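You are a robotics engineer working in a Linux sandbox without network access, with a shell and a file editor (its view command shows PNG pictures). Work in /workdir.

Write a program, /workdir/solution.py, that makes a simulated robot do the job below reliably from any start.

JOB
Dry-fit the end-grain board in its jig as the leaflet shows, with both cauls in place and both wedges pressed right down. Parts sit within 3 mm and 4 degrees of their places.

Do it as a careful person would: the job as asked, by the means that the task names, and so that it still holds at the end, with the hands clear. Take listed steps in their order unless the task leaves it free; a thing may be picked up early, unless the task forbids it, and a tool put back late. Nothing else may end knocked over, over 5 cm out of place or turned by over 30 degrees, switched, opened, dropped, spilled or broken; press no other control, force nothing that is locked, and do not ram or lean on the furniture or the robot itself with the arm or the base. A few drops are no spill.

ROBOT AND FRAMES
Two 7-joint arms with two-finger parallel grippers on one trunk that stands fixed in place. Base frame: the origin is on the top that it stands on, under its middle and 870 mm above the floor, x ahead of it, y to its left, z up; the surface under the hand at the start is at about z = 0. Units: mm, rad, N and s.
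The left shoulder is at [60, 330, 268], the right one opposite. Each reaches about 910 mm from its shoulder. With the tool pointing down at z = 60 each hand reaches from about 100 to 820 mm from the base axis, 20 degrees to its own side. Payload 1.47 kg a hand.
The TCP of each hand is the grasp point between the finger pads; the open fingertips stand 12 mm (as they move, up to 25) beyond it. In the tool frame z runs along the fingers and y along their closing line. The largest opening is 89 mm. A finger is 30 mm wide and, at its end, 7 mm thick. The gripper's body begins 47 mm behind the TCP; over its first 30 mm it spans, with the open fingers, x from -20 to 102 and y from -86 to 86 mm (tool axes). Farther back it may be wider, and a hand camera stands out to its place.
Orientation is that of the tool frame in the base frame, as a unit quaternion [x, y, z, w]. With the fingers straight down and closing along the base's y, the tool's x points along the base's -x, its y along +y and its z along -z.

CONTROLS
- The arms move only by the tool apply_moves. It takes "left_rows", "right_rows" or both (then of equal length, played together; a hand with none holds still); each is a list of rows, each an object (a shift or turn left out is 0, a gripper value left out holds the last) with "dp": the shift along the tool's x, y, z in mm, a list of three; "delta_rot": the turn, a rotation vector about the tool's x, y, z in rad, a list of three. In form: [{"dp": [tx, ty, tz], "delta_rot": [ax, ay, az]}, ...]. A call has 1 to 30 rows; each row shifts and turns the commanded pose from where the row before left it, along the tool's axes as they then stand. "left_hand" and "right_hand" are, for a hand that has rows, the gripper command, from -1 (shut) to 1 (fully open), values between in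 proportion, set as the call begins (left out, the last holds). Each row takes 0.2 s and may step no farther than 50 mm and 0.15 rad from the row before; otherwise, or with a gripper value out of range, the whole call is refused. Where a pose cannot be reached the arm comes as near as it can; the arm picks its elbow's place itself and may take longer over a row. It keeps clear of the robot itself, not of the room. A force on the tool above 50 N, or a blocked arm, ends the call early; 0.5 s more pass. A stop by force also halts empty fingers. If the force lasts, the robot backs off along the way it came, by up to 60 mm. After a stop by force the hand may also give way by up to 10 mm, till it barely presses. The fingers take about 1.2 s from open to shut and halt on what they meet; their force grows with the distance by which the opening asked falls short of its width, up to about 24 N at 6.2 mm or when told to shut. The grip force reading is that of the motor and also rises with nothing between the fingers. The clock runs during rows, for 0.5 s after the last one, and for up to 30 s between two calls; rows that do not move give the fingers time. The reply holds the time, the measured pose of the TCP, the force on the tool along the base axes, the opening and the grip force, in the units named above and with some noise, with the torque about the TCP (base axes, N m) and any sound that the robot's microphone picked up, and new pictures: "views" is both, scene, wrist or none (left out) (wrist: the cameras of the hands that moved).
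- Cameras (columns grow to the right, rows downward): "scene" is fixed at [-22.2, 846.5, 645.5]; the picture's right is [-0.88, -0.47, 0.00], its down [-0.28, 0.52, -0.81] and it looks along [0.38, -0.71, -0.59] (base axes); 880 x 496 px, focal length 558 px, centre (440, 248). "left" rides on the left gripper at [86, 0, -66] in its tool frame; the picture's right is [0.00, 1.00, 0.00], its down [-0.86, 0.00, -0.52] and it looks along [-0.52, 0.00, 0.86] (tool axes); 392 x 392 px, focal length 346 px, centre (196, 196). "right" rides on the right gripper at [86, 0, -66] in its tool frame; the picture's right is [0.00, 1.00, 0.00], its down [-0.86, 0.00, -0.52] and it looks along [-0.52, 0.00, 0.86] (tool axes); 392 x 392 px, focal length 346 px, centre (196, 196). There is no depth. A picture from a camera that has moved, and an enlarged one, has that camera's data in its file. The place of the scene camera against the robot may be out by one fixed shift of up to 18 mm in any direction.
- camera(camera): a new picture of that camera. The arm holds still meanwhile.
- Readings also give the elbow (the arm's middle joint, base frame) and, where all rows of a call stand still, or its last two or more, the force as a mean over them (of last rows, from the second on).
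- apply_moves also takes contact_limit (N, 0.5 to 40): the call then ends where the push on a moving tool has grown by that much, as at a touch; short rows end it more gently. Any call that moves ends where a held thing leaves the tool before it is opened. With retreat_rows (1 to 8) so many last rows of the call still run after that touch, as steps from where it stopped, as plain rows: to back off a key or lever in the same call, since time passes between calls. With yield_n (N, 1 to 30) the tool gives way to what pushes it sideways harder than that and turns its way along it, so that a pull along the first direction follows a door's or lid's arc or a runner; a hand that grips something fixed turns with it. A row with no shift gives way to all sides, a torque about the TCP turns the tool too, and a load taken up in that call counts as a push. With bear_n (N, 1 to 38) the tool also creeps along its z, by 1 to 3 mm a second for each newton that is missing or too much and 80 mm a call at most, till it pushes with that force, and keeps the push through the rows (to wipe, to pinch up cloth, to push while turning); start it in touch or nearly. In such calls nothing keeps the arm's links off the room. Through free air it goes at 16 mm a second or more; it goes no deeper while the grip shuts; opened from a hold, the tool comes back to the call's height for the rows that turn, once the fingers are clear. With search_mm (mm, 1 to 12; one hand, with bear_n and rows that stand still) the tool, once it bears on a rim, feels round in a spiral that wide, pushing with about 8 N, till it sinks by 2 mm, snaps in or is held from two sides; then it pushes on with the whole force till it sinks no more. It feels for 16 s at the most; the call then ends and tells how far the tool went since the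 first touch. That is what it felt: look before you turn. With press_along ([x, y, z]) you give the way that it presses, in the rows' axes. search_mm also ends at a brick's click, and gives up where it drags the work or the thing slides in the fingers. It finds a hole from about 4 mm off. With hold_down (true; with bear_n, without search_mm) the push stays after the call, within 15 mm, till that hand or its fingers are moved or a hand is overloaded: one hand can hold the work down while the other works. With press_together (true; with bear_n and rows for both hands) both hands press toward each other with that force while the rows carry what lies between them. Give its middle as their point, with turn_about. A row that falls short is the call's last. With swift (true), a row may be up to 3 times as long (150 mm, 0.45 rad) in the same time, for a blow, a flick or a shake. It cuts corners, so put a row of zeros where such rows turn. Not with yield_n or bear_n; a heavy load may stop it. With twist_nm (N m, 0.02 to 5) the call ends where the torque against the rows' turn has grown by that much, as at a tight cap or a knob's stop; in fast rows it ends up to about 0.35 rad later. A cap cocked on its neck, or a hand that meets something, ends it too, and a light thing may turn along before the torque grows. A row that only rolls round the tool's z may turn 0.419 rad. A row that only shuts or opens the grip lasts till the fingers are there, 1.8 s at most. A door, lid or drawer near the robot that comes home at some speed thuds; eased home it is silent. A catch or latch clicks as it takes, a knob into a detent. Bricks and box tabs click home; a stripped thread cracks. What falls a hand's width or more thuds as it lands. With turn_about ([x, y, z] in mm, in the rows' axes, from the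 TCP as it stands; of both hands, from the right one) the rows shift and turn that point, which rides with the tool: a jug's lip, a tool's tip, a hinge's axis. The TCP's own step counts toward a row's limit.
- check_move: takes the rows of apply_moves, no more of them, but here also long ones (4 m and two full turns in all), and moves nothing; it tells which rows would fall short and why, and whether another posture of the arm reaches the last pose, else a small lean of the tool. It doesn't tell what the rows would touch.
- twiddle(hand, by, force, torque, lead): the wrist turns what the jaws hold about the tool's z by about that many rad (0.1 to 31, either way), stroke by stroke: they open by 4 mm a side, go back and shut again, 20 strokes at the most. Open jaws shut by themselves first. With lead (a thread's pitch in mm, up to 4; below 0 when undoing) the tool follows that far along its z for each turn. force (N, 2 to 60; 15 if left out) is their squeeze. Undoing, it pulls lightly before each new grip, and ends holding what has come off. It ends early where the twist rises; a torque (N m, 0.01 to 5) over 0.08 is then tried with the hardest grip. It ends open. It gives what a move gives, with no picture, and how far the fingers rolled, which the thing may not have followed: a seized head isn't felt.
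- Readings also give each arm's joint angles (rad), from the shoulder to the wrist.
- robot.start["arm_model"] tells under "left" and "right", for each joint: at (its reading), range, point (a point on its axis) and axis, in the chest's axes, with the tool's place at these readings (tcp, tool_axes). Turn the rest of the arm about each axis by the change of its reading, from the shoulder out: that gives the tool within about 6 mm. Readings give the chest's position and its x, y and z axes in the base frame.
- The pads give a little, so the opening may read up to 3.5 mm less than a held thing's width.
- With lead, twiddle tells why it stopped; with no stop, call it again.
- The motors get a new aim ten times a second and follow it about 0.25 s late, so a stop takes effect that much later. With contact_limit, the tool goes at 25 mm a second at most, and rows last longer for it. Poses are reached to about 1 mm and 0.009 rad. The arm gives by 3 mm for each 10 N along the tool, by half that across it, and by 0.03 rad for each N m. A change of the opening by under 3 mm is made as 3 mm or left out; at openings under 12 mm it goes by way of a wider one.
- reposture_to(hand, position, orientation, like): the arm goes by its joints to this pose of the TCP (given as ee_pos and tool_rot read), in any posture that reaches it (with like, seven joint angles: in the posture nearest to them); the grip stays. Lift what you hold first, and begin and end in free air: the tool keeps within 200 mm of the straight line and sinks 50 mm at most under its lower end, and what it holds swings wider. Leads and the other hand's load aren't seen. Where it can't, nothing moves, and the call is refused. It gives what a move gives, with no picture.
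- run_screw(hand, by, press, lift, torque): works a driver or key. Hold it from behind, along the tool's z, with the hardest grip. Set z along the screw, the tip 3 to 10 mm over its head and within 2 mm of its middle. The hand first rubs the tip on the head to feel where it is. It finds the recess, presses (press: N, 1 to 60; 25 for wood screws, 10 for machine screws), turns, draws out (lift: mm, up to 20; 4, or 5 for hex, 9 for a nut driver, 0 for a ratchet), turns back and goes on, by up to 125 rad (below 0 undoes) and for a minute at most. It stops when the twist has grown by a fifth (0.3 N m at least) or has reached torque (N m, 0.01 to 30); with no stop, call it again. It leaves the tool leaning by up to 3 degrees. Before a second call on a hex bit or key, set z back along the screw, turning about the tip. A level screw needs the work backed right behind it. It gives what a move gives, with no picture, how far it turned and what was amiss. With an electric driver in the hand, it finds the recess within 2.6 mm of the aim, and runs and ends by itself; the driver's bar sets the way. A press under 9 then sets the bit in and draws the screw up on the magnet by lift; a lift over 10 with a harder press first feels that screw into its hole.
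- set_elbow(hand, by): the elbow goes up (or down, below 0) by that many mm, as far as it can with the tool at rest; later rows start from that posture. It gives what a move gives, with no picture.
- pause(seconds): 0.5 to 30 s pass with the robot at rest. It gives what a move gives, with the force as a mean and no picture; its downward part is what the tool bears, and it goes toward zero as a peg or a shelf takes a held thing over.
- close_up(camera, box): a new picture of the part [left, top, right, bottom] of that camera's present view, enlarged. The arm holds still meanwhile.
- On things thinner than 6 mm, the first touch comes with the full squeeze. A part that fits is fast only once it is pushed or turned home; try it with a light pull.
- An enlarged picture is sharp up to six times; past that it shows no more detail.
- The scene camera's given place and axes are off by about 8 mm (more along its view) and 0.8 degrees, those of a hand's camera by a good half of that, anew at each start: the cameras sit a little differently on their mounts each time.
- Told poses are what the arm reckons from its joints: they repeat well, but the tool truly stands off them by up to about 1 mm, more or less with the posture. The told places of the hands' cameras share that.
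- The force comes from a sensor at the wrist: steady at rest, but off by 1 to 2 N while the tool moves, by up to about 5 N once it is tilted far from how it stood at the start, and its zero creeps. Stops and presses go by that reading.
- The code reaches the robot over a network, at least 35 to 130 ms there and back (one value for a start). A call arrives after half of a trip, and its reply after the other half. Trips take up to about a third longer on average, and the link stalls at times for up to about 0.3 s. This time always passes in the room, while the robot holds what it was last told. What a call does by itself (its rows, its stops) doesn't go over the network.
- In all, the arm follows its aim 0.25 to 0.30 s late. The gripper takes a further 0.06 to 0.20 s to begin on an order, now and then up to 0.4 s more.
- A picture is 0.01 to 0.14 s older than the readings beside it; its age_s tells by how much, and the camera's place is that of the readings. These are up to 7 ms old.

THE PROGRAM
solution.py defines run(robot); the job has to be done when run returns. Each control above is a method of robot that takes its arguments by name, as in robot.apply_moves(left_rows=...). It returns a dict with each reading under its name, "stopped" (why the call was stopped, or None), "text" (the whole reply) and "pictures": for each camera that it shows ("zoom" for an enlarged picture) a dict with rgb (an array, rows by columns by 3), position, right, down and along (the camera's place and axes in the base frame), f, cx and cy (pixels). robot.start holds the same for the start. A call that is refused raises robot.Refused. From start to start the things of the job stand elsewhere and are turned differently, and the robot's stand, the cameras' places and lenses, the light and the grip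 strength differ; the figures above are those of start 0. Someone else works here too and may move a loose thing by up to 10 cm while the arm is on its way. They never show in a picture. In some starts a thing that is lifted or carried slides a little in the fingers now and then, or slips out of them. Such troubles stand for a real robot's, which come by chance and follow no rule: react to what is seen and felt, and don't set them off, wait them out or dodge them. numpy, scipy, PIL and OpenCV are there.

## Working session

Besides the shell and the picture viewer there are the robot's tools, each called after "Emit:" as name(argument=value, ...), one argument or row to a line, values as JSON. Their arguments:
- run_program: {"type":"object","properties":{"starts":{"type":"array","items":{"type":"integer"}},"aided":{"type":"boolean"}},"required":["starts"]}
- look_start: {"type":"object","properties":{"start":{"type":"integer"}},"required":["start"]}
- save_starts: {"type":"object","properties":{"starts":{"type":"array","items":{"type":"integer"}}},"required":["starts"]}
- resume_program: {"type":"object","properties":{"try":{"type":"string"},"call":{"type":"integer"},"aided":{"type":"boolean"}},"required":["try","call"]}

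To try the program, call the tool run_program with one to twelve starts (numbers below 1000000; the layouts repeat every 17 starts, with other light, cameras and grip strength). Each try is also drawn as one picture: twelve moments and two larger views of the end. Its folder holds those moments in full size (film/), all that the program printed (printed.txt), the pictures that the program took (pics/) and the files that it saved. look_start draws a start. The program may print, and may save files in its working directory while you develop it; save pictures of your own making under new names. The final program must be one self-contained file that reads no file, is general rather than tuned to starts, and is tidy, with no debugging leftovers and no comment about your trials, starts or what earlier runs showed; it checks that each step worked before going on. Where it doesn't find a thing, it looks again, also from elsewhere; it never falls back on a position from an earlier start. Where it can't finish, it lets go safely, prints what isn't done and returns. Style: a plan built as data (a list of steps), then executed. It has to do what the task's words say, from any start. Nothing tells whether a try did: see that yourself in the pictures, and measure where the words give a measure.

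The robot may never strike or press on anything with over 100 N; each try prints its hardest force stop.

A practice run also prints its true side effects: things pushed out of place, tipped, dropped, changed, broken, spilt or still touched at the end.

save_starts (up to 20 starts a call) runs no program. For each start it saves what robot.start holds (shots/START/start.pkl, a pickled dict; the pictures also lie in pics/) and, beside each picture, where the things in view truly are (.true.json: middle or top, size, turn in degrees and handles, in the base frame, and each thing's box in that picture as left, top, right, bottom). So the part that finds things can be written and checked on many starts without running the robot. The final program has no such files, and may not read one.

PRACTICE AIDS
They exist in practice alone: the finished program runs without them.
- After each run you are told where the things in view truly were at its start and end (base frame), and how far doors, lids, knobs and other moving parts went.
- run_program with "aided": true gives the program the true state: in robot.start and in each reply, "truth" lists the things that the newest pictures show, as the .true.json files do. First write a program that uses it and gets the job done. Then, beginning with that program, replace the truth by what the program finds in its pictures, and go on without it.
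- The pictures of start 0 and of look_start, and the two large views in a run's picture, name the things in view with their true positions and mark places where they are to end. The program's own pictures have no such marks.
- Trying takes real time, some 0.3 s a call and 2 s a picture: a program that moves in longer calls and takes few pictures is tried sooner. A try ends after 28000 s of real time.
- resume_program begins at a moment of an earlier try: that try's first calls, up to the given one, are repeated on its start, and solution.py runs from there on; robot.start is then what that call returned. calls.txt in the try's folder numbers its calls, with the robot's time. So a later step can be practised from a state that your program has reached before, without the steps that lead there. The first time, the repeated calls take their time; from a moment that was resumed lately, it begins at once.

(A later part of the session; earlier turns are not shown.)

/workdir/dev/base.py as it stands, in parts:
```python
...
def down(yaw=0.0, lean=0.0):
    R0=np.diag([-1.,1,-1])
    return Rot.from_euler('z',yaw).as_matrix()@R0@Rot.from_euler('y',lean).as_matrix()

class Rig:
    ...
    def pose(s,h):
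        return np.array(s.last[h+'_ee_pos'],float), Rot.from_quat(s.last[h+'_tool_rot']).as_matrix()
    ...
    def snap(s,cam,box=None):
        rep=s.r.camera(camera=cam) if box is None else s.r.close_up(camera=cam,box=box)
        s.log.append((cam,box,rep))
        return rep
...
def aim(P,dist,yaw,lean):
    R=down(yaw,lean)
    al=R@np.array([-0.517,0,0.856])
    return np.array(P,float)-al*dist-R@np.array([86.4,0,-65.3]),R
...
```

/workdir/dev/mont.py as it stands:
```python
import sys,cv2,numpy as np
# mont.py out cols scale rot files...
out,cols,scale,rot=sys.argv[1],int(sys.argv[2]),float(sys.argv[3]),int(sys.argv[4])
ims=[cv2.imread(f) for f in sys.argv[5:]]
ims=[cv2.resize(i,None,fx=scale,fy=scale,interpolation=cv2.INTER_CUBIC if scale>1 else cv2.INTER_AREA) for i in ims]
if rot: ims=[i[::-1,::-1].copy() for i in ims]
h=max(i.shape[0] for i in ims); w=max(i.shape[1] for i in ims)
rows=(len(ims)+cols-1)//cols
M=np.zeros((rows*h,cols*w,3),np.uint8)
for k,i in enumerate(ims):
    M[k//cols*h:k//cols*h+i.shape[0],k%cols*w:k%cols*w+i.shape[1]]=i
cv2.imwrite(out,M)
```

Emit:
run_program(
  starts=[2],
  aided=true,
)

```text
start 2: the program ran to its end; ended at 161 s after 139 calls; force stops 1, the hardest at 55 N; side effects: none; picture: runs/006_start2/film.png
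truly, at the start (base frame, mm): purpleheart end-grain block middle [206.0, 199.0, 23.0], turned -155.0 degrees; walnut end-grain block middle [418.0, 314.0, 23.0], turned -94.0 degrees; purpleheart end-grain block middle [247.0, -221.0, 23.0], turned 61.0 degrees; walnut end-grain block middle [348.0, 318.0, 23.0], turned -94.0 degrees; maple end-grain block middle [273.0, 377.0, 23.0], turned 90.0 degrees; cherry end-grain block middle [273.0, 238.0, 23.0], turned -94.0 degrees; padauk end-grain block middle [211.0, 363.0, 23.0], turned -94.0 degrees; cherry end-grain block middle [230.0, -313.0, 23.0], turned -67.0 degrees; maple end-grain block middle [193.0, 283.0, 23.0], turned -95.0 degrees; walnut end-grain block middle [409.0, 174.0, 23.0], turned -94.0 degrees; purpleheart end-grain block middle [278.0, 128.0, 23.0], turned 44.0 degrees; walnut end-grain block middle [339.0, 179.0, 23.0], turned -94.0 degrees; purpleheart end-grain block middle [214.0, -408.0, 23.0], turned 98.0 degrees; taped caul middle [369.0, -319.0, 22.0], turned -94.0 degrees; clamping wedge middle [291.0, -280.0, 32.0], turned 177.0 degrees; taped caul middle [423.0, -347.0, 22.0], turned -93.0 degrees
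truly, at the end (base frame, mm): purpleheart end-grain block middle [206.0, 199.0, 23.0], turned -155.0 degrees; walnut end-grain block middle [418.0, 314.0, 23.0], turned -94.0 degrees; purpleheart end-grain block middle [247.0, -221.0, 23.0], turned 61.0 degrees; walnut end-grain block middle [348.0, 318.0, 23.0], turned -94.0 degrees; maple end-grain block middle [273.0, 377.0, 23.0], turned 90.0 degrees; cherry end-grain block middle [273.0, 238.0, 23.0], turned -94.0 degrees; padauk end-grain block middle [211.0, 363.0, 23.0], turned -94.0 degrees; cherry end-grain block middle [230.0, -313.0, 23.0], turned -67.0 degrees; maple end-grain block middle [193.0, 283.0, 23.0], turned -95.0 degrees; walnut end-grain block middle [409.0, 174.0, 23.0], turned -94.0 degrees; purpleheart end-grain block middle [278.0, 128.0, 23.0], turned 44.0 degrees; walnut end-grain block middle [339.0, 179.0, 23.0], turned -94.0 degrees; purpleheart end-grain block middle [214.0, -408.0, 23.0], turned 98.0 degrees; taped caul middle [369.0, -319.0, 22.0], turned -94.0 degrees; clamping wedge middle [291.0, -280.0, 32.0], turned 177.0 degrees; taped caul middle [423.0, -347.0, 22.0], turned -93.0 degrees
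d): the force on the tool changed by as much as was asked; the commanded pose now lies on the row's line, as far along as the tool got [329.8, 43.0, 51.8] [-0.3, -0.9, 0.4] 130.3
   then [329.8, 43.0, 51.8] [-0.4, -0.6, 0.3] 0.0
right at [330.1  34.7  48.2] err [ 0.1 -0.3  0.2] [-0.007  0.004  0.   ] [0.75, 0.262, 0.178, 2.295, -0.077, 0.595, -0.585] 132.2
touch stopped in row 6 (right hand): the force on the tool changed by as much as was asked; the commanded pose now lies on the row's line, as far along as the tool got [330.4, 43.1, 47.5] [0.0, -0.6, 0.2] 135.2
   then [330.0, 43.0, 48.4] [-0.5, -0.1, 0.1] 0.0
right at [330.6  35.7  44.3] err [0.6 0.7 0.3] [ 0.001 -0.004  0.   ] [0.752, 0.269, 0.178, 2.306, -0.086, 0.567, -0.576] 137.2
touch stopped in row 2 (right hand): the force on the tool changed by as much as was asked; the commanded pose now lies on the row's line, as far along as the tool got [330.0, 35.3, 44.3] [-0.3, -0.2, 1.2] 139.3
   then [330.4, 35.5, 44.4] [-0.3, 0.0, 0.4] 0.0
right at [330.4  35.7  44.3] err [0.4 0.7 4.3] [ 0.003 -0.     0.002] [0.754, 0.271, 0.176, 2.302, -0.091, 0.572, -0.571] 141.2
touch stopped in row 2 (right hand): the force on the tool changed by as much as was asked; the commanded pose now lies on the row's line, as far along as the tool got [330.5, 35.8, 44.3] [-0.5, -0.2, 0.4] 143.3
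   then [330.5, 35.7, 44.3] [-0.3, 0.0, 0.2] 0.0
right at [330.5  35.9  44.3] err [0.5 0.9 7.3] [ 0.003 -0.     0.002] [0.752, 0.271, 0.178, 2.302, -0.091, 0.572, -0.571] 145.2
touch stopped in row 2 (right hand): the force on the tool changed by as much as was asked; the commanded pose now lies on the row's line, as far along as the tool got [330.6, 36.0, 44.3] [-0.9, -0.8, 1.9] 147.2
   then [330.6, 35.9, 44.3] [-0.3, 0.0, 0.2] 0.0
right at [ 329.8 -100.6  199.5] err [-0.2 -0.6 -0.5] [ 0.003 -0.     0.002] [0.609, -0.363, 0.091, 2.487, 0.037, 1.014, -0.897] 150.2
left at [329.2  31.8 234.7] err [-0.8 13.5 -3.8] [ 0.026 -0.002  0.001] [0.749, -0.243, 0.073, 2.279, 0.04, 1.086, 0.661] 153.0
STOP stopped in row 9 (right hand): the force on the tool passed its limit at 55 N (the readings are from after the stop) (hand on the other arm); the commanded pose is now the measured one
left at [303.3   0.6 233.5] err [-26.7 -17.7  -5. ] [-0.398 -0.384 -0.831] [0.695, -0.325, 0.014, 2.449, 0.637, 0.941, 0.967] 155.4
right at [328.1 -99.5 199.5] err [-1.9  0.5 -0.5] [ 0.006 -0.006  0.012] [0.389, -0.38, 0.304, 2.485, 0.122, 1.023, 0.595] 159.4
```

```bash
cd /workdir; cut -c1-200 runs/006*/printed.txt | grep -v "^right at" ; P=runs/006_start2/pics; python3 dev/mont.py pics/m.jpg 4 1 1 $(ls $P/*zoom.png) $(ls $P/*left.png | tail -1)  $(ls $P/*right.png | sed -n '2p;5p;9p;$p')
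```

```text
left at [330.4 329.8 299.7] err [ 0.4 -0.2 -0.3] [0.    0.003 0.004] [0.794, -0.885, -0.524, 2.428, -0.4, 1.532, -1.107] 3.0
touch stopped in row 11 (right hand): the force on the tool changed by as much as was asked; the commanded pose now lies on the row's line, as far along as the tool got [330.5, -39.9, 32.2] [-0.6, -0.
   then [330.5, -39.9, 32.2] [-0.4, -0.2, 0.3] 88.8
touch stopped in row 5 (right hand): the force on the tool changed by as much as was asked; the commanded pose now lies on the row's line, as far along as the tool got [329.6, -39.9, 44.6] [-0.3, -0.2
   then [329.6, -39.9, 44.6] [-0.3, 0.0, 0.3] 35.2
touch stopped in row 4 (right hand): the force on the tool changed by as much as was asked; the commanded pose now lies on the row's line, as far along as the tool got [329.9, -39.9, 45.3] [-0.2, 0.0,
   then [329.8, -40.0, 45.3] [-0.2, -0.1, 0.3] 18.0
touch stopped in row 5 (right hand): the force on the tool changed by as much as was asked; the commanded pose now lies on the row's line, as far along as the tool got [330.0, -40.2, 44.3] [-0.2, 0.0,
   then [329.9, -40.2, 44.3] [-0.2, 0.1, 0.5] 0.0
touch None [435.2, -39.8, 59.2] [-0.4, 0.1, 0.0] 93.5
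   then [434.9, -39.7, 59.2] [-0.4, 0.0, 0.0] 0.0
touch stopped in row 6 (right hand): the force on the tool changed by as much as was asked; the commanded pose now lies on the row's line, as far along as the tool got [412.4, -40.2, 57.1] [-0.3, 0.1,
   then [412.1, -40.2, 56.7] [-0.4, -0.1, 0.4] 0.0
touch stopped in row 5 (right hand): the force on the tool changed by as much as was asked; the commanded pose now lies on the row's line, as far along as the tool got [410.5, -39.9, 51.5] [-0.9, 0.2,
   then [410.5, -40.0, 51.5] [-0.5, 0.1, 0.1] 0.0
touch stopped in row 2 (right hand): the force on the tool changed by as much as was asked; the commanded pose now lies on the row's line, as far along as the tool got [407.3, -40.1, 50.3] [0.4, 0.2, 
   then [407.2, -40.1, 50.2] [0.7, -0.6, 4.4] 0.0
touch stopped in row 2 (right hand): the force on the tool changed by as much as was asked; the commanded pose now lies on the row's line, as far along as the tool got [406.5, -40.3, 50.2] [-1.1, -0.5
   then [407.2, -39.8, 50.2] [-0.5, -0.1, 0.5] 0.0
touch stopped in row 3 (right hand): the force on the tool changed by as much as was asked; the commanded pose now lies on the row's line, as far along as the tool got [407.3, -39.8, 50.2] [-0.7, -0.2
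   then [407.4, -39.8, 50.2] [-0.3, -0.1, 0.5] 0.0
touch stopped in row 2 (right hand): the force on the tool changed by as much as was asked; the commanded pose now lies on the row's line, as far along as the tool got [407.8, -39.4, 50.1] [-0.5, -0.1
   then [407.6, -39.4, 50.1] [-0.3, -0.1, 0.2] 0.0
touch stopped in row 7 (right hand): the force on the tool changed by as much as was asked; the commanded pose now lies on the row's line, as far along as the tool got [330.5, 43.3, 55.6] [-0.4, -0.9,
   then [330.5, 43.3, 55.6] [-0.4, -0.3, 0.3] 0.0
touch stopped in row 7 (right hand): the force on the tool changed by as much as was asked; the commanded pose now lies on the row's line, as far along as the tool got [329.8, 43.0, 51.8] [-0.3, -0.9,
   then [329.8, 43.0, 51.8] [-0.4, -0.6, 0.3] 0.0
touch stopped in row 6 (right hand): the force on the tool changed by as much as was asked; the commanded pose now lies on the row's line, as far along as the tool got [330.4, 43.1, 47.5] [0.0, -0.6, 
   then [330.0, 43.0, 48.4] [-0.5, -0.1, 0.1] 0.0
touch stopped in row 2 (right hand): the force on the tool changed by as much as was asked; the commanded pose now lies on the row's line, as far along as the tool got [330.0, 35.3, 44.3] [-0.3, -0.2,
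   then [330.4, 35.5, 44.4] [-0.3, 0.0, 0.4] 0.0
touch stopped in row 2 (right hand): the force on the tool changed by as much as was asked; the commanded pose now lies on the row's line, as far along as the tool got [330.5, 35.8, 44.3] [-0.5, -0.2,
   then [330.5, 35.7, 44.3] [-0.3, 0.0, 0.2] 0.0
touch stopped in row 2 (right hand): the force on the tool changed by as much as was asked; the commanded pose now lies on the row's line, as far along as the tool got [330.6, 36.0, 44.3] [-0.9, -0.8,
   then [330.6, 35.9, 44.3] [-0.3, 0.0, 0.2] 0.0
left at [329.2  31.8 234.7] err [-0.8 13.5 -3.8] [ 0.026 -0.002  0.001] [0.749, -0.243, 0.073, 2.279, 0.04, 1.086, 0.661] 153.0
STOP stopped in row 9 (right hand): the force on the tool passed its limit at 55 N (the readings are from after the stop) (hand on the other arm); the commanded pose is now the measured one
left at [303.3   0.6 233.5] err [-26.7 -17.7  -5. ] [-0.398 -0.384 -0.831] [0.695, -0.325, 0.014, 2.449, 0.637, 0.941, 0.967] 155.4
```

View /workdir/pics/m.jpg

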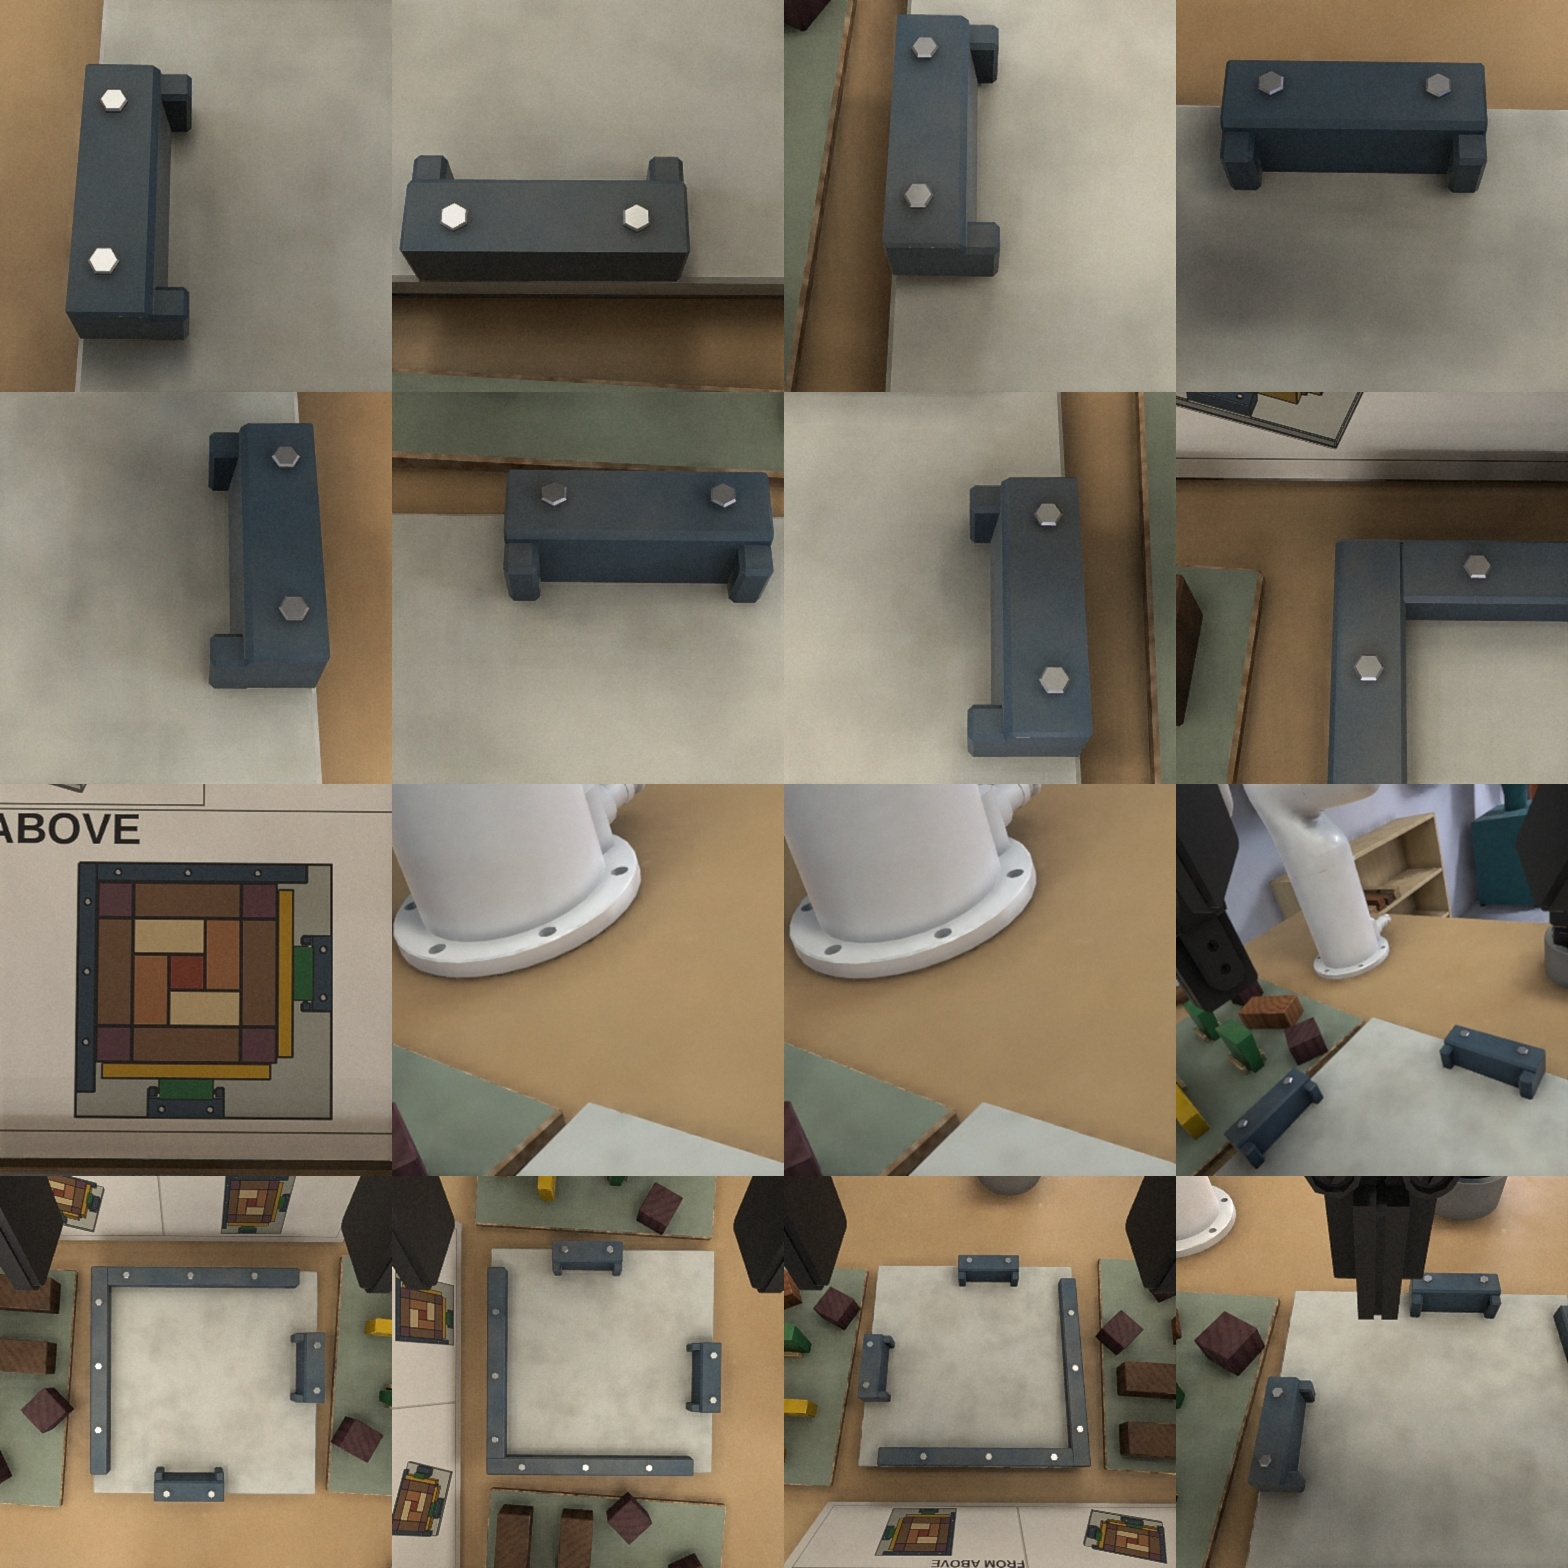

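```bash
cd /workdir
cat > dev/ba.py <<'E'
import pickle,numpy as np,cv2
from scipy.spatial.transform import Rotation as Rot
from scipy.optimize import least_squares
log=pickle.load(open('runs/006_start2/log.pkl','rb'))
pics=[list(r['pictures'].values())[0] for c,b,r in log[:18]]
def cam(p,c):
    R=np.c_[p['right'],p['down'],p['along']]; R=Rot.from_matrix(R).as_matrix()
    return p['position']+R@c[3:6], R@Rot.from_rotvec(c[:3]).as_matrix()
def proj(p,c,P):
    o,R=cam(p,c); q=(P-o)@R; xy=q[:,:2]/q[:,2:]
    if len(c)>6: xy=xy*(1+c[6]+c[7]*(xy**2).sum(1,keepdims=True))
    return xy*p['f']+[p['cx']-.5,p['cy']-.5]
def back(p,c,uv,z):
    o,R=cam(p,c); d=R@np.r_[(np.array(uv)-[p['cx']-.5,p['cy']-.5])/p['f'],1]; return o+d*(z-o[2])/d[2]
if __name__=='__main__':
    c=np.zeros(8)
    px=[(126,100),(190,100),(255,101),(99,126),(98,190),(97,254),(317,173),(315,215),(168,315),(210,316)]
    B=np.array([back(pics[0],c,(391-u,391-v),35 if i<6 else 50) for i,(u,v) in enumerate(px)])
    for it,n in enumerate((3,5,8,10,18,18)):
        obs=[]
        for k,p in enumerate(pics[:n]):
            im=p['rgb'].astype(float); g=im[...,0]
            for j,(u,v) in enumerate(proj(p,c,B)):
                r=3.6*p['f']/np.linalg.norm(B[j]-p['position'])
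                s=cv2.GaussianBlur(np.log(g+10),(0,0),r*.55)-cv2.GaussianBlur(np.log(g+10),(0,0),r*1.0)
                w=int(r*1.3)+1;u0,v0=int(round(u)),int(round(v))
                if not(3*w<u0<391-3*w and 3*w<v0<391-3*w): continue
                t=s[v0-w:v0+w+1,u0-w:u0+w+1]; a,b=np.unravel_index(t.argmax(),t.shape)
                if min(a,b)==0 or max(a,b)==2*w or t.max()<.04: continue
                du=.5*(t[a,b-1]-t[a,b+1])/(t[a,b-1]+t[a,b+1]-2*t[a,b]); dv=.5*(t[a-1,b]-t[a+1,b])/(t[a-1,b]+t[a+1,b]-2*t[a,b])
                obs.append((k,j,u0-w+b+du,v0-w+a+dv))
        def res(x):
            pr=[proj(p,x[:8],x[8:].reshape(-1,3)) for p in pics[:n]]
            return np.r_[np.concatenate([(pr[k][j]-(u,v))*345/pics[k]['f'] for k,j,u,v in obs]),x[:3]/.01*.3,x[3:6]/4*.3,x[6:8]*(1000 if it<4 else 1),(x[8:]-B.ravel())*.02]
        s=least_squares(res,np.r_[c,B.ravel()],loss='soft_l1',f_scale=.5); c=s.x[:8]; B=s.x[8:].reshape(-1,3)
        print(n,len(obs),np.sqrt(np.mean(s.fun[:2*len(obs)]**2)).round(2),c.round(4))
    print(B.round(1))
    e=s.fun[:2*len(obs)].reshape(-1,2); K=np.array([o[0] for o in obs])
    for k in range(18): print(k,(K==k).sum(),e[K==k].mean(0).round(2),e[K==k].std(0).round(2))
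    pickle.dump((c,B),open('dev/ba.pkl','wb'))
E
python3 dev/ba.py
```

```text
3 28 0.2 [ 7.1000e-03 -5.3000e-03 -3.0000e-04  2.8883e+00 -5.0530e-01  2.9500e-01
  0.0000e+00 -0.0000e+00]
5 50 0.27 [-6.200e-03 -6.000e-04 -7.700e-03  8.950e-01 -5.627e+00 -1.464e-01
  0.000e+00  0.000e+00]
8 80 0.28 [ 1.2000e-03 -2.0000e-04 -6.1000e-03  7.7420e-01 -2.7780e+00 -1.9557e+00
  0.0000e+00  0.0000e+00]
10 100 0.3 [ 0.0042 -0.0019 -0.0043  1.505  -1.5851 -1.1639 -0.     -0.    ]
18 116 0.33 [ 5.8000e-03 -3.1000e-03 -4.3000e-03  1.9451e+00 -9.2570e-01  4.5263e+00
  7.3000e-03 -1.5000e-03]
18 115 0.32 [ 5.8000e-03 -3.2000e-03 -4.5000e-03  1.9946e+00 -9.2980e-01  4.3868e+00
  7.6000e-03  5.0000e-04]
[[ 425.9   38.4   35.4]
 [ 426.   -31.5   34.7]
 [ 425.8 -101.5   35.9]
 [ 396.    68.7   35.1]
 [ 326.3   68.5   36.3]
 [ 256.3   68.4   36.6]
 [ 350.1 -167.3   45.4]
 [ 302.  -167.3   45.6]
 [ 190.4   -7.5   46.2]
 [ 190.2  -55.4   45.7]]
0 10 [0.14 0.09] [0.1  0.15]
1 10 [-0.09  0.25] [0.12 0.55]
2 10 [0.17 0.18] [0.41 0.37]
3 10 [0.1 0. ] [0.35 0.31]
4 10 [-0.25  0.15] [0.4  0.37]
5 10 [ 0.03 -0.17] [0.38 0.13]
6 10 [0.08 0.08] [0.07 0.11]
7 10 [ 0.04 -0.1 ] [0.12 0.18]
8 10 [ 0.07 -0.02] [0.19 0.08]
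9 10 [-0.2  -0.33] [0.12 0.31]
10 2 [-0.19  0.07] [0.01 0.2 ]
11 2 [ 0.21 -0.06] [0.27 0.01]
12 1 [-0.74 -0.08] [0. 0.]
13 2 [0.18 0.35] [0.08 0.07]
14 2 [-0.3   0.14] [0.17 0.16]
15 2 [-0.15  0.46] [0.05 0.39]
16 2 [ 0.52 -0.52] [0.09 0.01]
17 2 [ 0.27 -0.03] [0.04 0.07]
```

```bash
cd /workdir; cat > dev/ortho.py <<'E'
import sys; sys.path.insert(0,'dev')
from ba import *
c,B=pickle.load(open('dev/ba.pkl','rb'))
O=np.array([416.1,58.5])
def W(u,v,z): return np.stack([O[0]-v,O[1]-u,z+0*u],-1)
def tri(obs):
    def res(P): return np.concatenate([proj(pics[k],c,P[None])[0]-(391-(u%392),391-(v%392)) for k,u,v in obs])
    s=least_squares(res,[300,0,30.]); P=s.x
    return np.round([O[1]-P[1],O[0]-P[0],P[2]],1),np.abs(s.fun).max().round(1)
def box(u0,u1,v0,v1,z0,z1): return np.array([[u,v,z] for z in (z0,z1) for u,v in ((u0,v0),(u1,v0),(u1,v1),(u0,v1))],float)
F=20
stop=box(52,128,210.6,236,F,F+24); stop[4:6,1]=213.4
sol=[box(-20,0,-20,210,F,F+14),box(0,210,-20,0,F,F+14),stop,box(52,62,204,213,F,F+20),box(118,128,204,213,F,F+20)]
sol+=[s[:,[1,0,2]] for s in sol[2:]]+[box(-20,236,-20,236,F-12,F)]
E=[(0,1),(1,2),(2,3),(3,0),(4,5),(5,6),(6,7),(7,4),(0,4),(1,5),(2,6),(3,7)]
ims=[]
for k,ctr in ((13,(90,220)),(14,(110,220)),(16,(220,110)),(17,(0,0))):
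    S=4; im=cv2.resize(cv2.convertScaleAbs(pics[k]['rgb'][...,::-1],alpha=1.5),None,fx=S,fy=S,interpolation=cv2.INTER_CUBIC)
    for s in sol:
        q=(proj(pics[k],c,W(*s.T))+.5)*S-.5
        for a,b in E: cv2.line(im,tuple((q[a]*16).astype(int)),tuple((q[b]*16).astype(int)),(0,0,255),1,cv2.LINE_AA,4)
    u,v=(proj(pics[k],c,W(np.array([ctr[0]*1.]),np.array([ctr[1]*1.]),30))[0]*S).astype(int).clip(350,392*S-350)
    ims.append(im[v-300:v+300,u-350:u+350][::-1,::-1])
cv2.imwrite('pics/m.jpg',np.vstack([np.hstack(ims[:2]),np.hstack(ims[2:])]))
for k,pts in ((0,[(92,91,34),(298,93,34),(298,110,34),(91,297,34),(107,297,34),(93,317,20),(316,318,20),(318,95,20)]),):
    for u,v,z in pts:
        P=back(pics[k],c,(391-u,391-v),z); print(np.round([O[1]-P[1],O[0]-P[0]],1))
E
python3 dev/ortho.py
```

```text
[-18.2 -19.2]
[209.4 -18.5]
[2.095e+02 2.000e-01]
[-18.6 209.1]
[ -0.9 209. ]
[-20.5 236.5]
[236.8 236.2]
[236.4 -20.4]
```

View /workdir/pics/m.jpg

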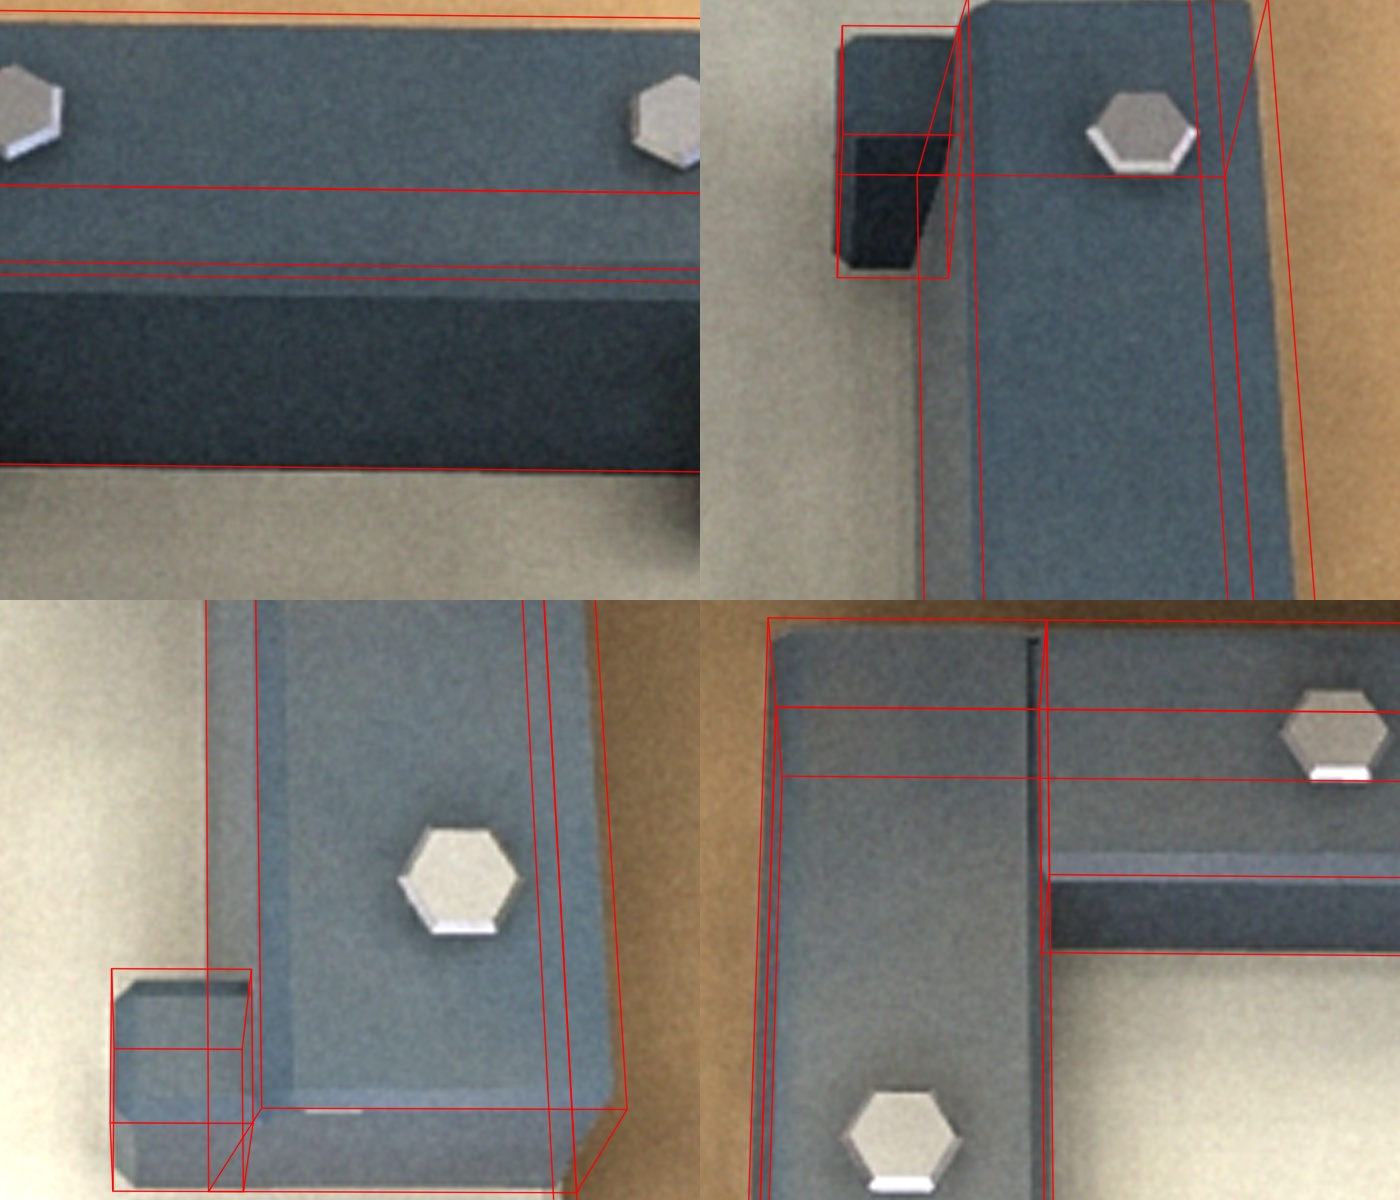

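```bash
cd /workdir
cat dev/base.py > solution.py; cat >> solution.py <<'E'
def run(robot):
    import builtins,time
    t0=time.time()
    g=Rig(robot)
    T=robot.start['truth']
    ys=[t['centre'][1] for t in T if 'caul' in t['name']]
    cy=round((ys[0]+275)/50+0.3)*50-30
    def go(h,*pts):
        rows=g.rows(h,pts,45)+[{}]
        for i in range(0,len(rows),30):
            g.last=robot.apply_moves(**{h+'_rows':rows[i:i+30]})
        p,R=g.pose(h); e=np.linalg.norm(p-pts[-1][0]); a=Rot.from_matrix(R.T@pts[-1][1]).magnitude()
        if e>2 or a>.02 or g.last['stopped']: print('SHORT',h,pts[-1][0],e,a,g.last['stopped'])
        g.joints.append((h,p,g.last[h+'_joint angles'],g.last[h+'_elbow']))
    g.joints=[]
    for h,s in (('left',1),('right',-1)):
        p,R=g.pose(h); j7=g.last[h+'_joint angles'][6]
        way=s if j7<0 else -s
        go(h,([p[0]-30,p[1],350],R),([330,s*380,350],down(way*1.57)),([330,s*430,300],down(way*3.14)))
    for h,s in (('left',1),('right',-1)):
        for P,d,yaw,lean in (([310,cy+s*290,20],470,180,0.45),([310,cy+s*290,20],450,90,0.2),([310,0,20],480,90,0.545),([310,cy,20],380,10,0.1),([310,cy,20],380,170,0.35),([310,cy,20],300,260,0.1)):
            go(h,aim(P,d,s*math.radians(yaw),lean)); g.snap(h)
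        go(h,aim([220,cy+20,20],190,s*3.14,0)); g.snap(h)
        seen=set()
        for t in T:
            c=t['centre']
            if (c[1]-cy)*s>0 and (t['name'] not in seen or 'wedge' in t['name']) and ('block' in t['name'] or 'caul' in t['name'] or 'wedge' in t['name']):
                seen.add(t['name'])
                rad=math.atan2(c[1]-s*330,c[0]-60); r=math.hypot(c[1]-s*330,c[0]-60)
                yaw=math.radians(t['yaw']+(90 if 'wedge' in t['name'] else 0))
                yaw=rad+np.pi+((yaw-rad+np.pi/2)%np.pi-np.pi/2)
                if r<180: yaw=rad+np.pi
                R=down(yaw,-0.3 if r<180 else 0)
                go(h,([300,c[1],150],down(np.pi)),(np.array([c[0],c[1],48 if c[2]<30 else 66])-R[:,2]*55,R)); g.snap(h)
        if h=='right':
            go(h,([300,cy-100,200],down(-1.57)),aim([497,cy-60,48],260,0,-0.4)); g.snap(h,[96,96,296,296])
        else: go(h,([330,s*430,300],down(3.14)))
    pickle.dump((robot.start,g.log,g.joints),open('log.pkl','wb'))
    print(time.time()-t0)
E
cp solution.py dev/collect.py
```

```text
(no output)
```

Emit:
run_program(
  starts=[15,0],
  aided=true,
)

```text
start 15: the program ran to its end; ended at 112 s after 54 calls; force stops 0; side effects: none; picture: runs/007_start15/film.png
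truly, at the start (base frame, mm): purpleheart end-grain block middle [205.0, 149.0, 23.0], turned -90.0 degrees; walnut end-grain block middle [416.0, 318.0, 23.0], turned -90.0 degrees; purpleheart end-grain block middle [213.0, -216.0, 23.0], turned -76.0 degrees; walnut end-grain block middle [346.0, 318.0, 23.0], turned -90.0 degrees; maple end-grain block middle [276.0, 336.0, 23.0], turned -90.0 degrees; cherry end-grain block middle [276.0, 249.0, 23.0], turned -174.0 degrees; padauk end-grain block middle [198.0, 387.0, 23.0], turned 83.0 degrees; cherry end-grain block middle [210.0, -335.0, 23.0], turned -90.0 degrees; maple end-grain block middle [205.0, 249.0, 23.0], turned -90.0 degrees; walnut end-grain block middle [415.0, 178.0, 23.0], turned -90.0 degrees; purpleheart end-grain block middle [267.0, 123.0, 23.0], turned -153.0 degrees; walnut end-grain block middle [345.0, 178.0, 23.0], turned -90.0 degrees; taped caul middle [371.0, -355.0, 22.0], turned -90.0 degrees; clamping wedge middle [290.0, -295.0, 32.0], turned 180.0 degrees; taped caul middle [425.0, -355.0, 22.0], turned -90.0 degrees; clamping wedge middle [337.0, -375.0, 19.0], turned 1.0 degrees
truly, at the end (base frame, mm): purpleheart end-grain block middle [219.0, 176.0, 23.0], turned -91.0 degrees; walnut end-grain block middle [416.0, 318.0, 23.0], turned -90.0 degrees; purpleheart end-grain block middle [213.0, -216.0, 23.0], turned -76.0 degrees; walnut end-grain block middle [346.0, 318.0, 23.0], turned -90.0 degrees; maple end-grain block middle [276.0, 336.0, 23.0], turned -90.0 degrees; cherry end-grain block middle [276.0, 249.0, 23.0], turned -174.0 degrees; padauk end-grain block middle [198.0, 387.0, 23.0], turned 83.0 degrees; cherry end-grain block middle [210.0,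 -335.0, 23.0], turned -90.0 degrees; maple end-grain block middle [205.0, 249.0, 23.0], turned -90.0 degrees; walnut end-grain block middle [415.0, 178.0, 23.0], turned -90.0 degrees; purpleheart end-grain block middle [267.0, 123.0, 23.0], turned -153.0 degrees; walnut end-grain block middle [345.0, 178.0, 23.0], turned -90.0 degrees; taped caul middle [425.0, -355.0, 22.0], turned -90.0 degrees; glue-up jig middle [309.0, -50.0, 22.0], turned -90.0 degrees; leaflet middle [572.0, 0.0, 133.0], turned -90.0 degrees; second end-grain parts board middle [315.0, -355.0, 11.0], turned -90.0 degrees
103.8521134853363

start 0: the program ran to its end; ended at 109 s after 51 calls; force stops 0; side effects: none; picture: runs/007_start0/film.png
truly, at the start (base frame, mm): purpleheart end-grain block middle [427.0, 372.0, 23.0], turned 92.0 degrees; walnut end-grain block middle [428.0, 468.0, 23.0], turned 111.0 degrees; purpleheart end-grain block middle [270.0, -117.0, 23.0], turned -49.0 degrees; walnut end-grain block middle [346.0, 430.0, 23.0], turned -97.0 degrees; maple end-grain block middle [279.0, 457.0, 23.0], turned -97.0 degrees; cherry end-grain block middle [266.0, 355.0, 23.0], turned -97.0 degrees; padauk end-grain block middle [212.0, 483.0, 23.0], turned -97.0 degrees; maple end-grain block middle [189.0, 413.0, 23.0], turned -154.0 degrees; walnut end-grain block middle [398.0, 283.0, 23.0], turned -97.0 degrees; purpleheart end-grain block middle [256.0, 270.0, 23.0], turned -97.0 degrees; walnut end-grain block middle [329.0, 291.0, 23.0], turned -97.0 degrees; taped caul middle [370.0, -255.0, 22.0], turned -90.0 degrees; clamping wedge middle [296.0, -215.0, 32.0], turned 1.0 degrees; taped caul middle [426.0, -279.0, 22.0], turned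 -90.0 degrees; clamping wedge middle [317.0, -341.0, 32.0], turned 124.0 degrees; leaflet middle [572.0, 100.0, 133.0], turned -90.0 degrees
truly, at the end (base frame, mm): purpleheart end-grain block middle [427.0, 372.0, 23.0], turned 92.0 degrees; walnut end-grain block middle [428.0, 468.0, 23.0], turned 111.0 degrees; purpleheart end-grain block middle [270.0, -117.0, 23.0], turned -49.0 degrees; walnut end-grain block middle [346.0, 430.0, 23.0], turned -97.0 degrees; maple end-grain block middle [279.0, 457.0, 23.0], turned -97.0 degrees; cherry end-grain block middle [266.0, 355.0, 23.0], turned -97.0 degrees; padauk end-grain block middle [212.0, 483.0, 23.0], turned -97.0 degrees; cherry end-grain block middle [210.0, -235.0, 23.0], turned -90.0 degrees; maple end-grain block middle [189.0, 413.0, 23.0], turned -154.0 degrees; walnut end-grain block middle [398.0, 283.0, 23.0], turned -97.0 degrees; purpleheart end-grain block middle [256.0, 270.0, 23.0], turned -97.0 degrees; walnut end-grain block middle [329.0, 291.0, 23.0], turned -97.0 degrees; purpleheart end-grain block middle [247.0, -348.0, 23.0], turned 136.0 degrees; taped caul middle [370.0, -255.0, 22.0], turned -90.0 degrees; clamping wedge middle [296.0, -215.0, 32.0], turned 1.0 degrees; taped caul middle [426.0, -279.0, 22.0], turned -90.0 degrees
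SHORT right [391.53072256 -40.         174.14618312] 2.2691373009280116 0.00896961247896921 None
99.41512989997864
```

```bash
cd /workdir; ls runs; P=$(ls -d runs/*start15)/pics; python3 dev/mont.py pics/m.jpg 7 0.6 1 $(ls $P/*.png | grep -v 000_)
```

```text
002_start13
003_start2
004_start2
005_start2
006_start2
007_start0
007_start15
```

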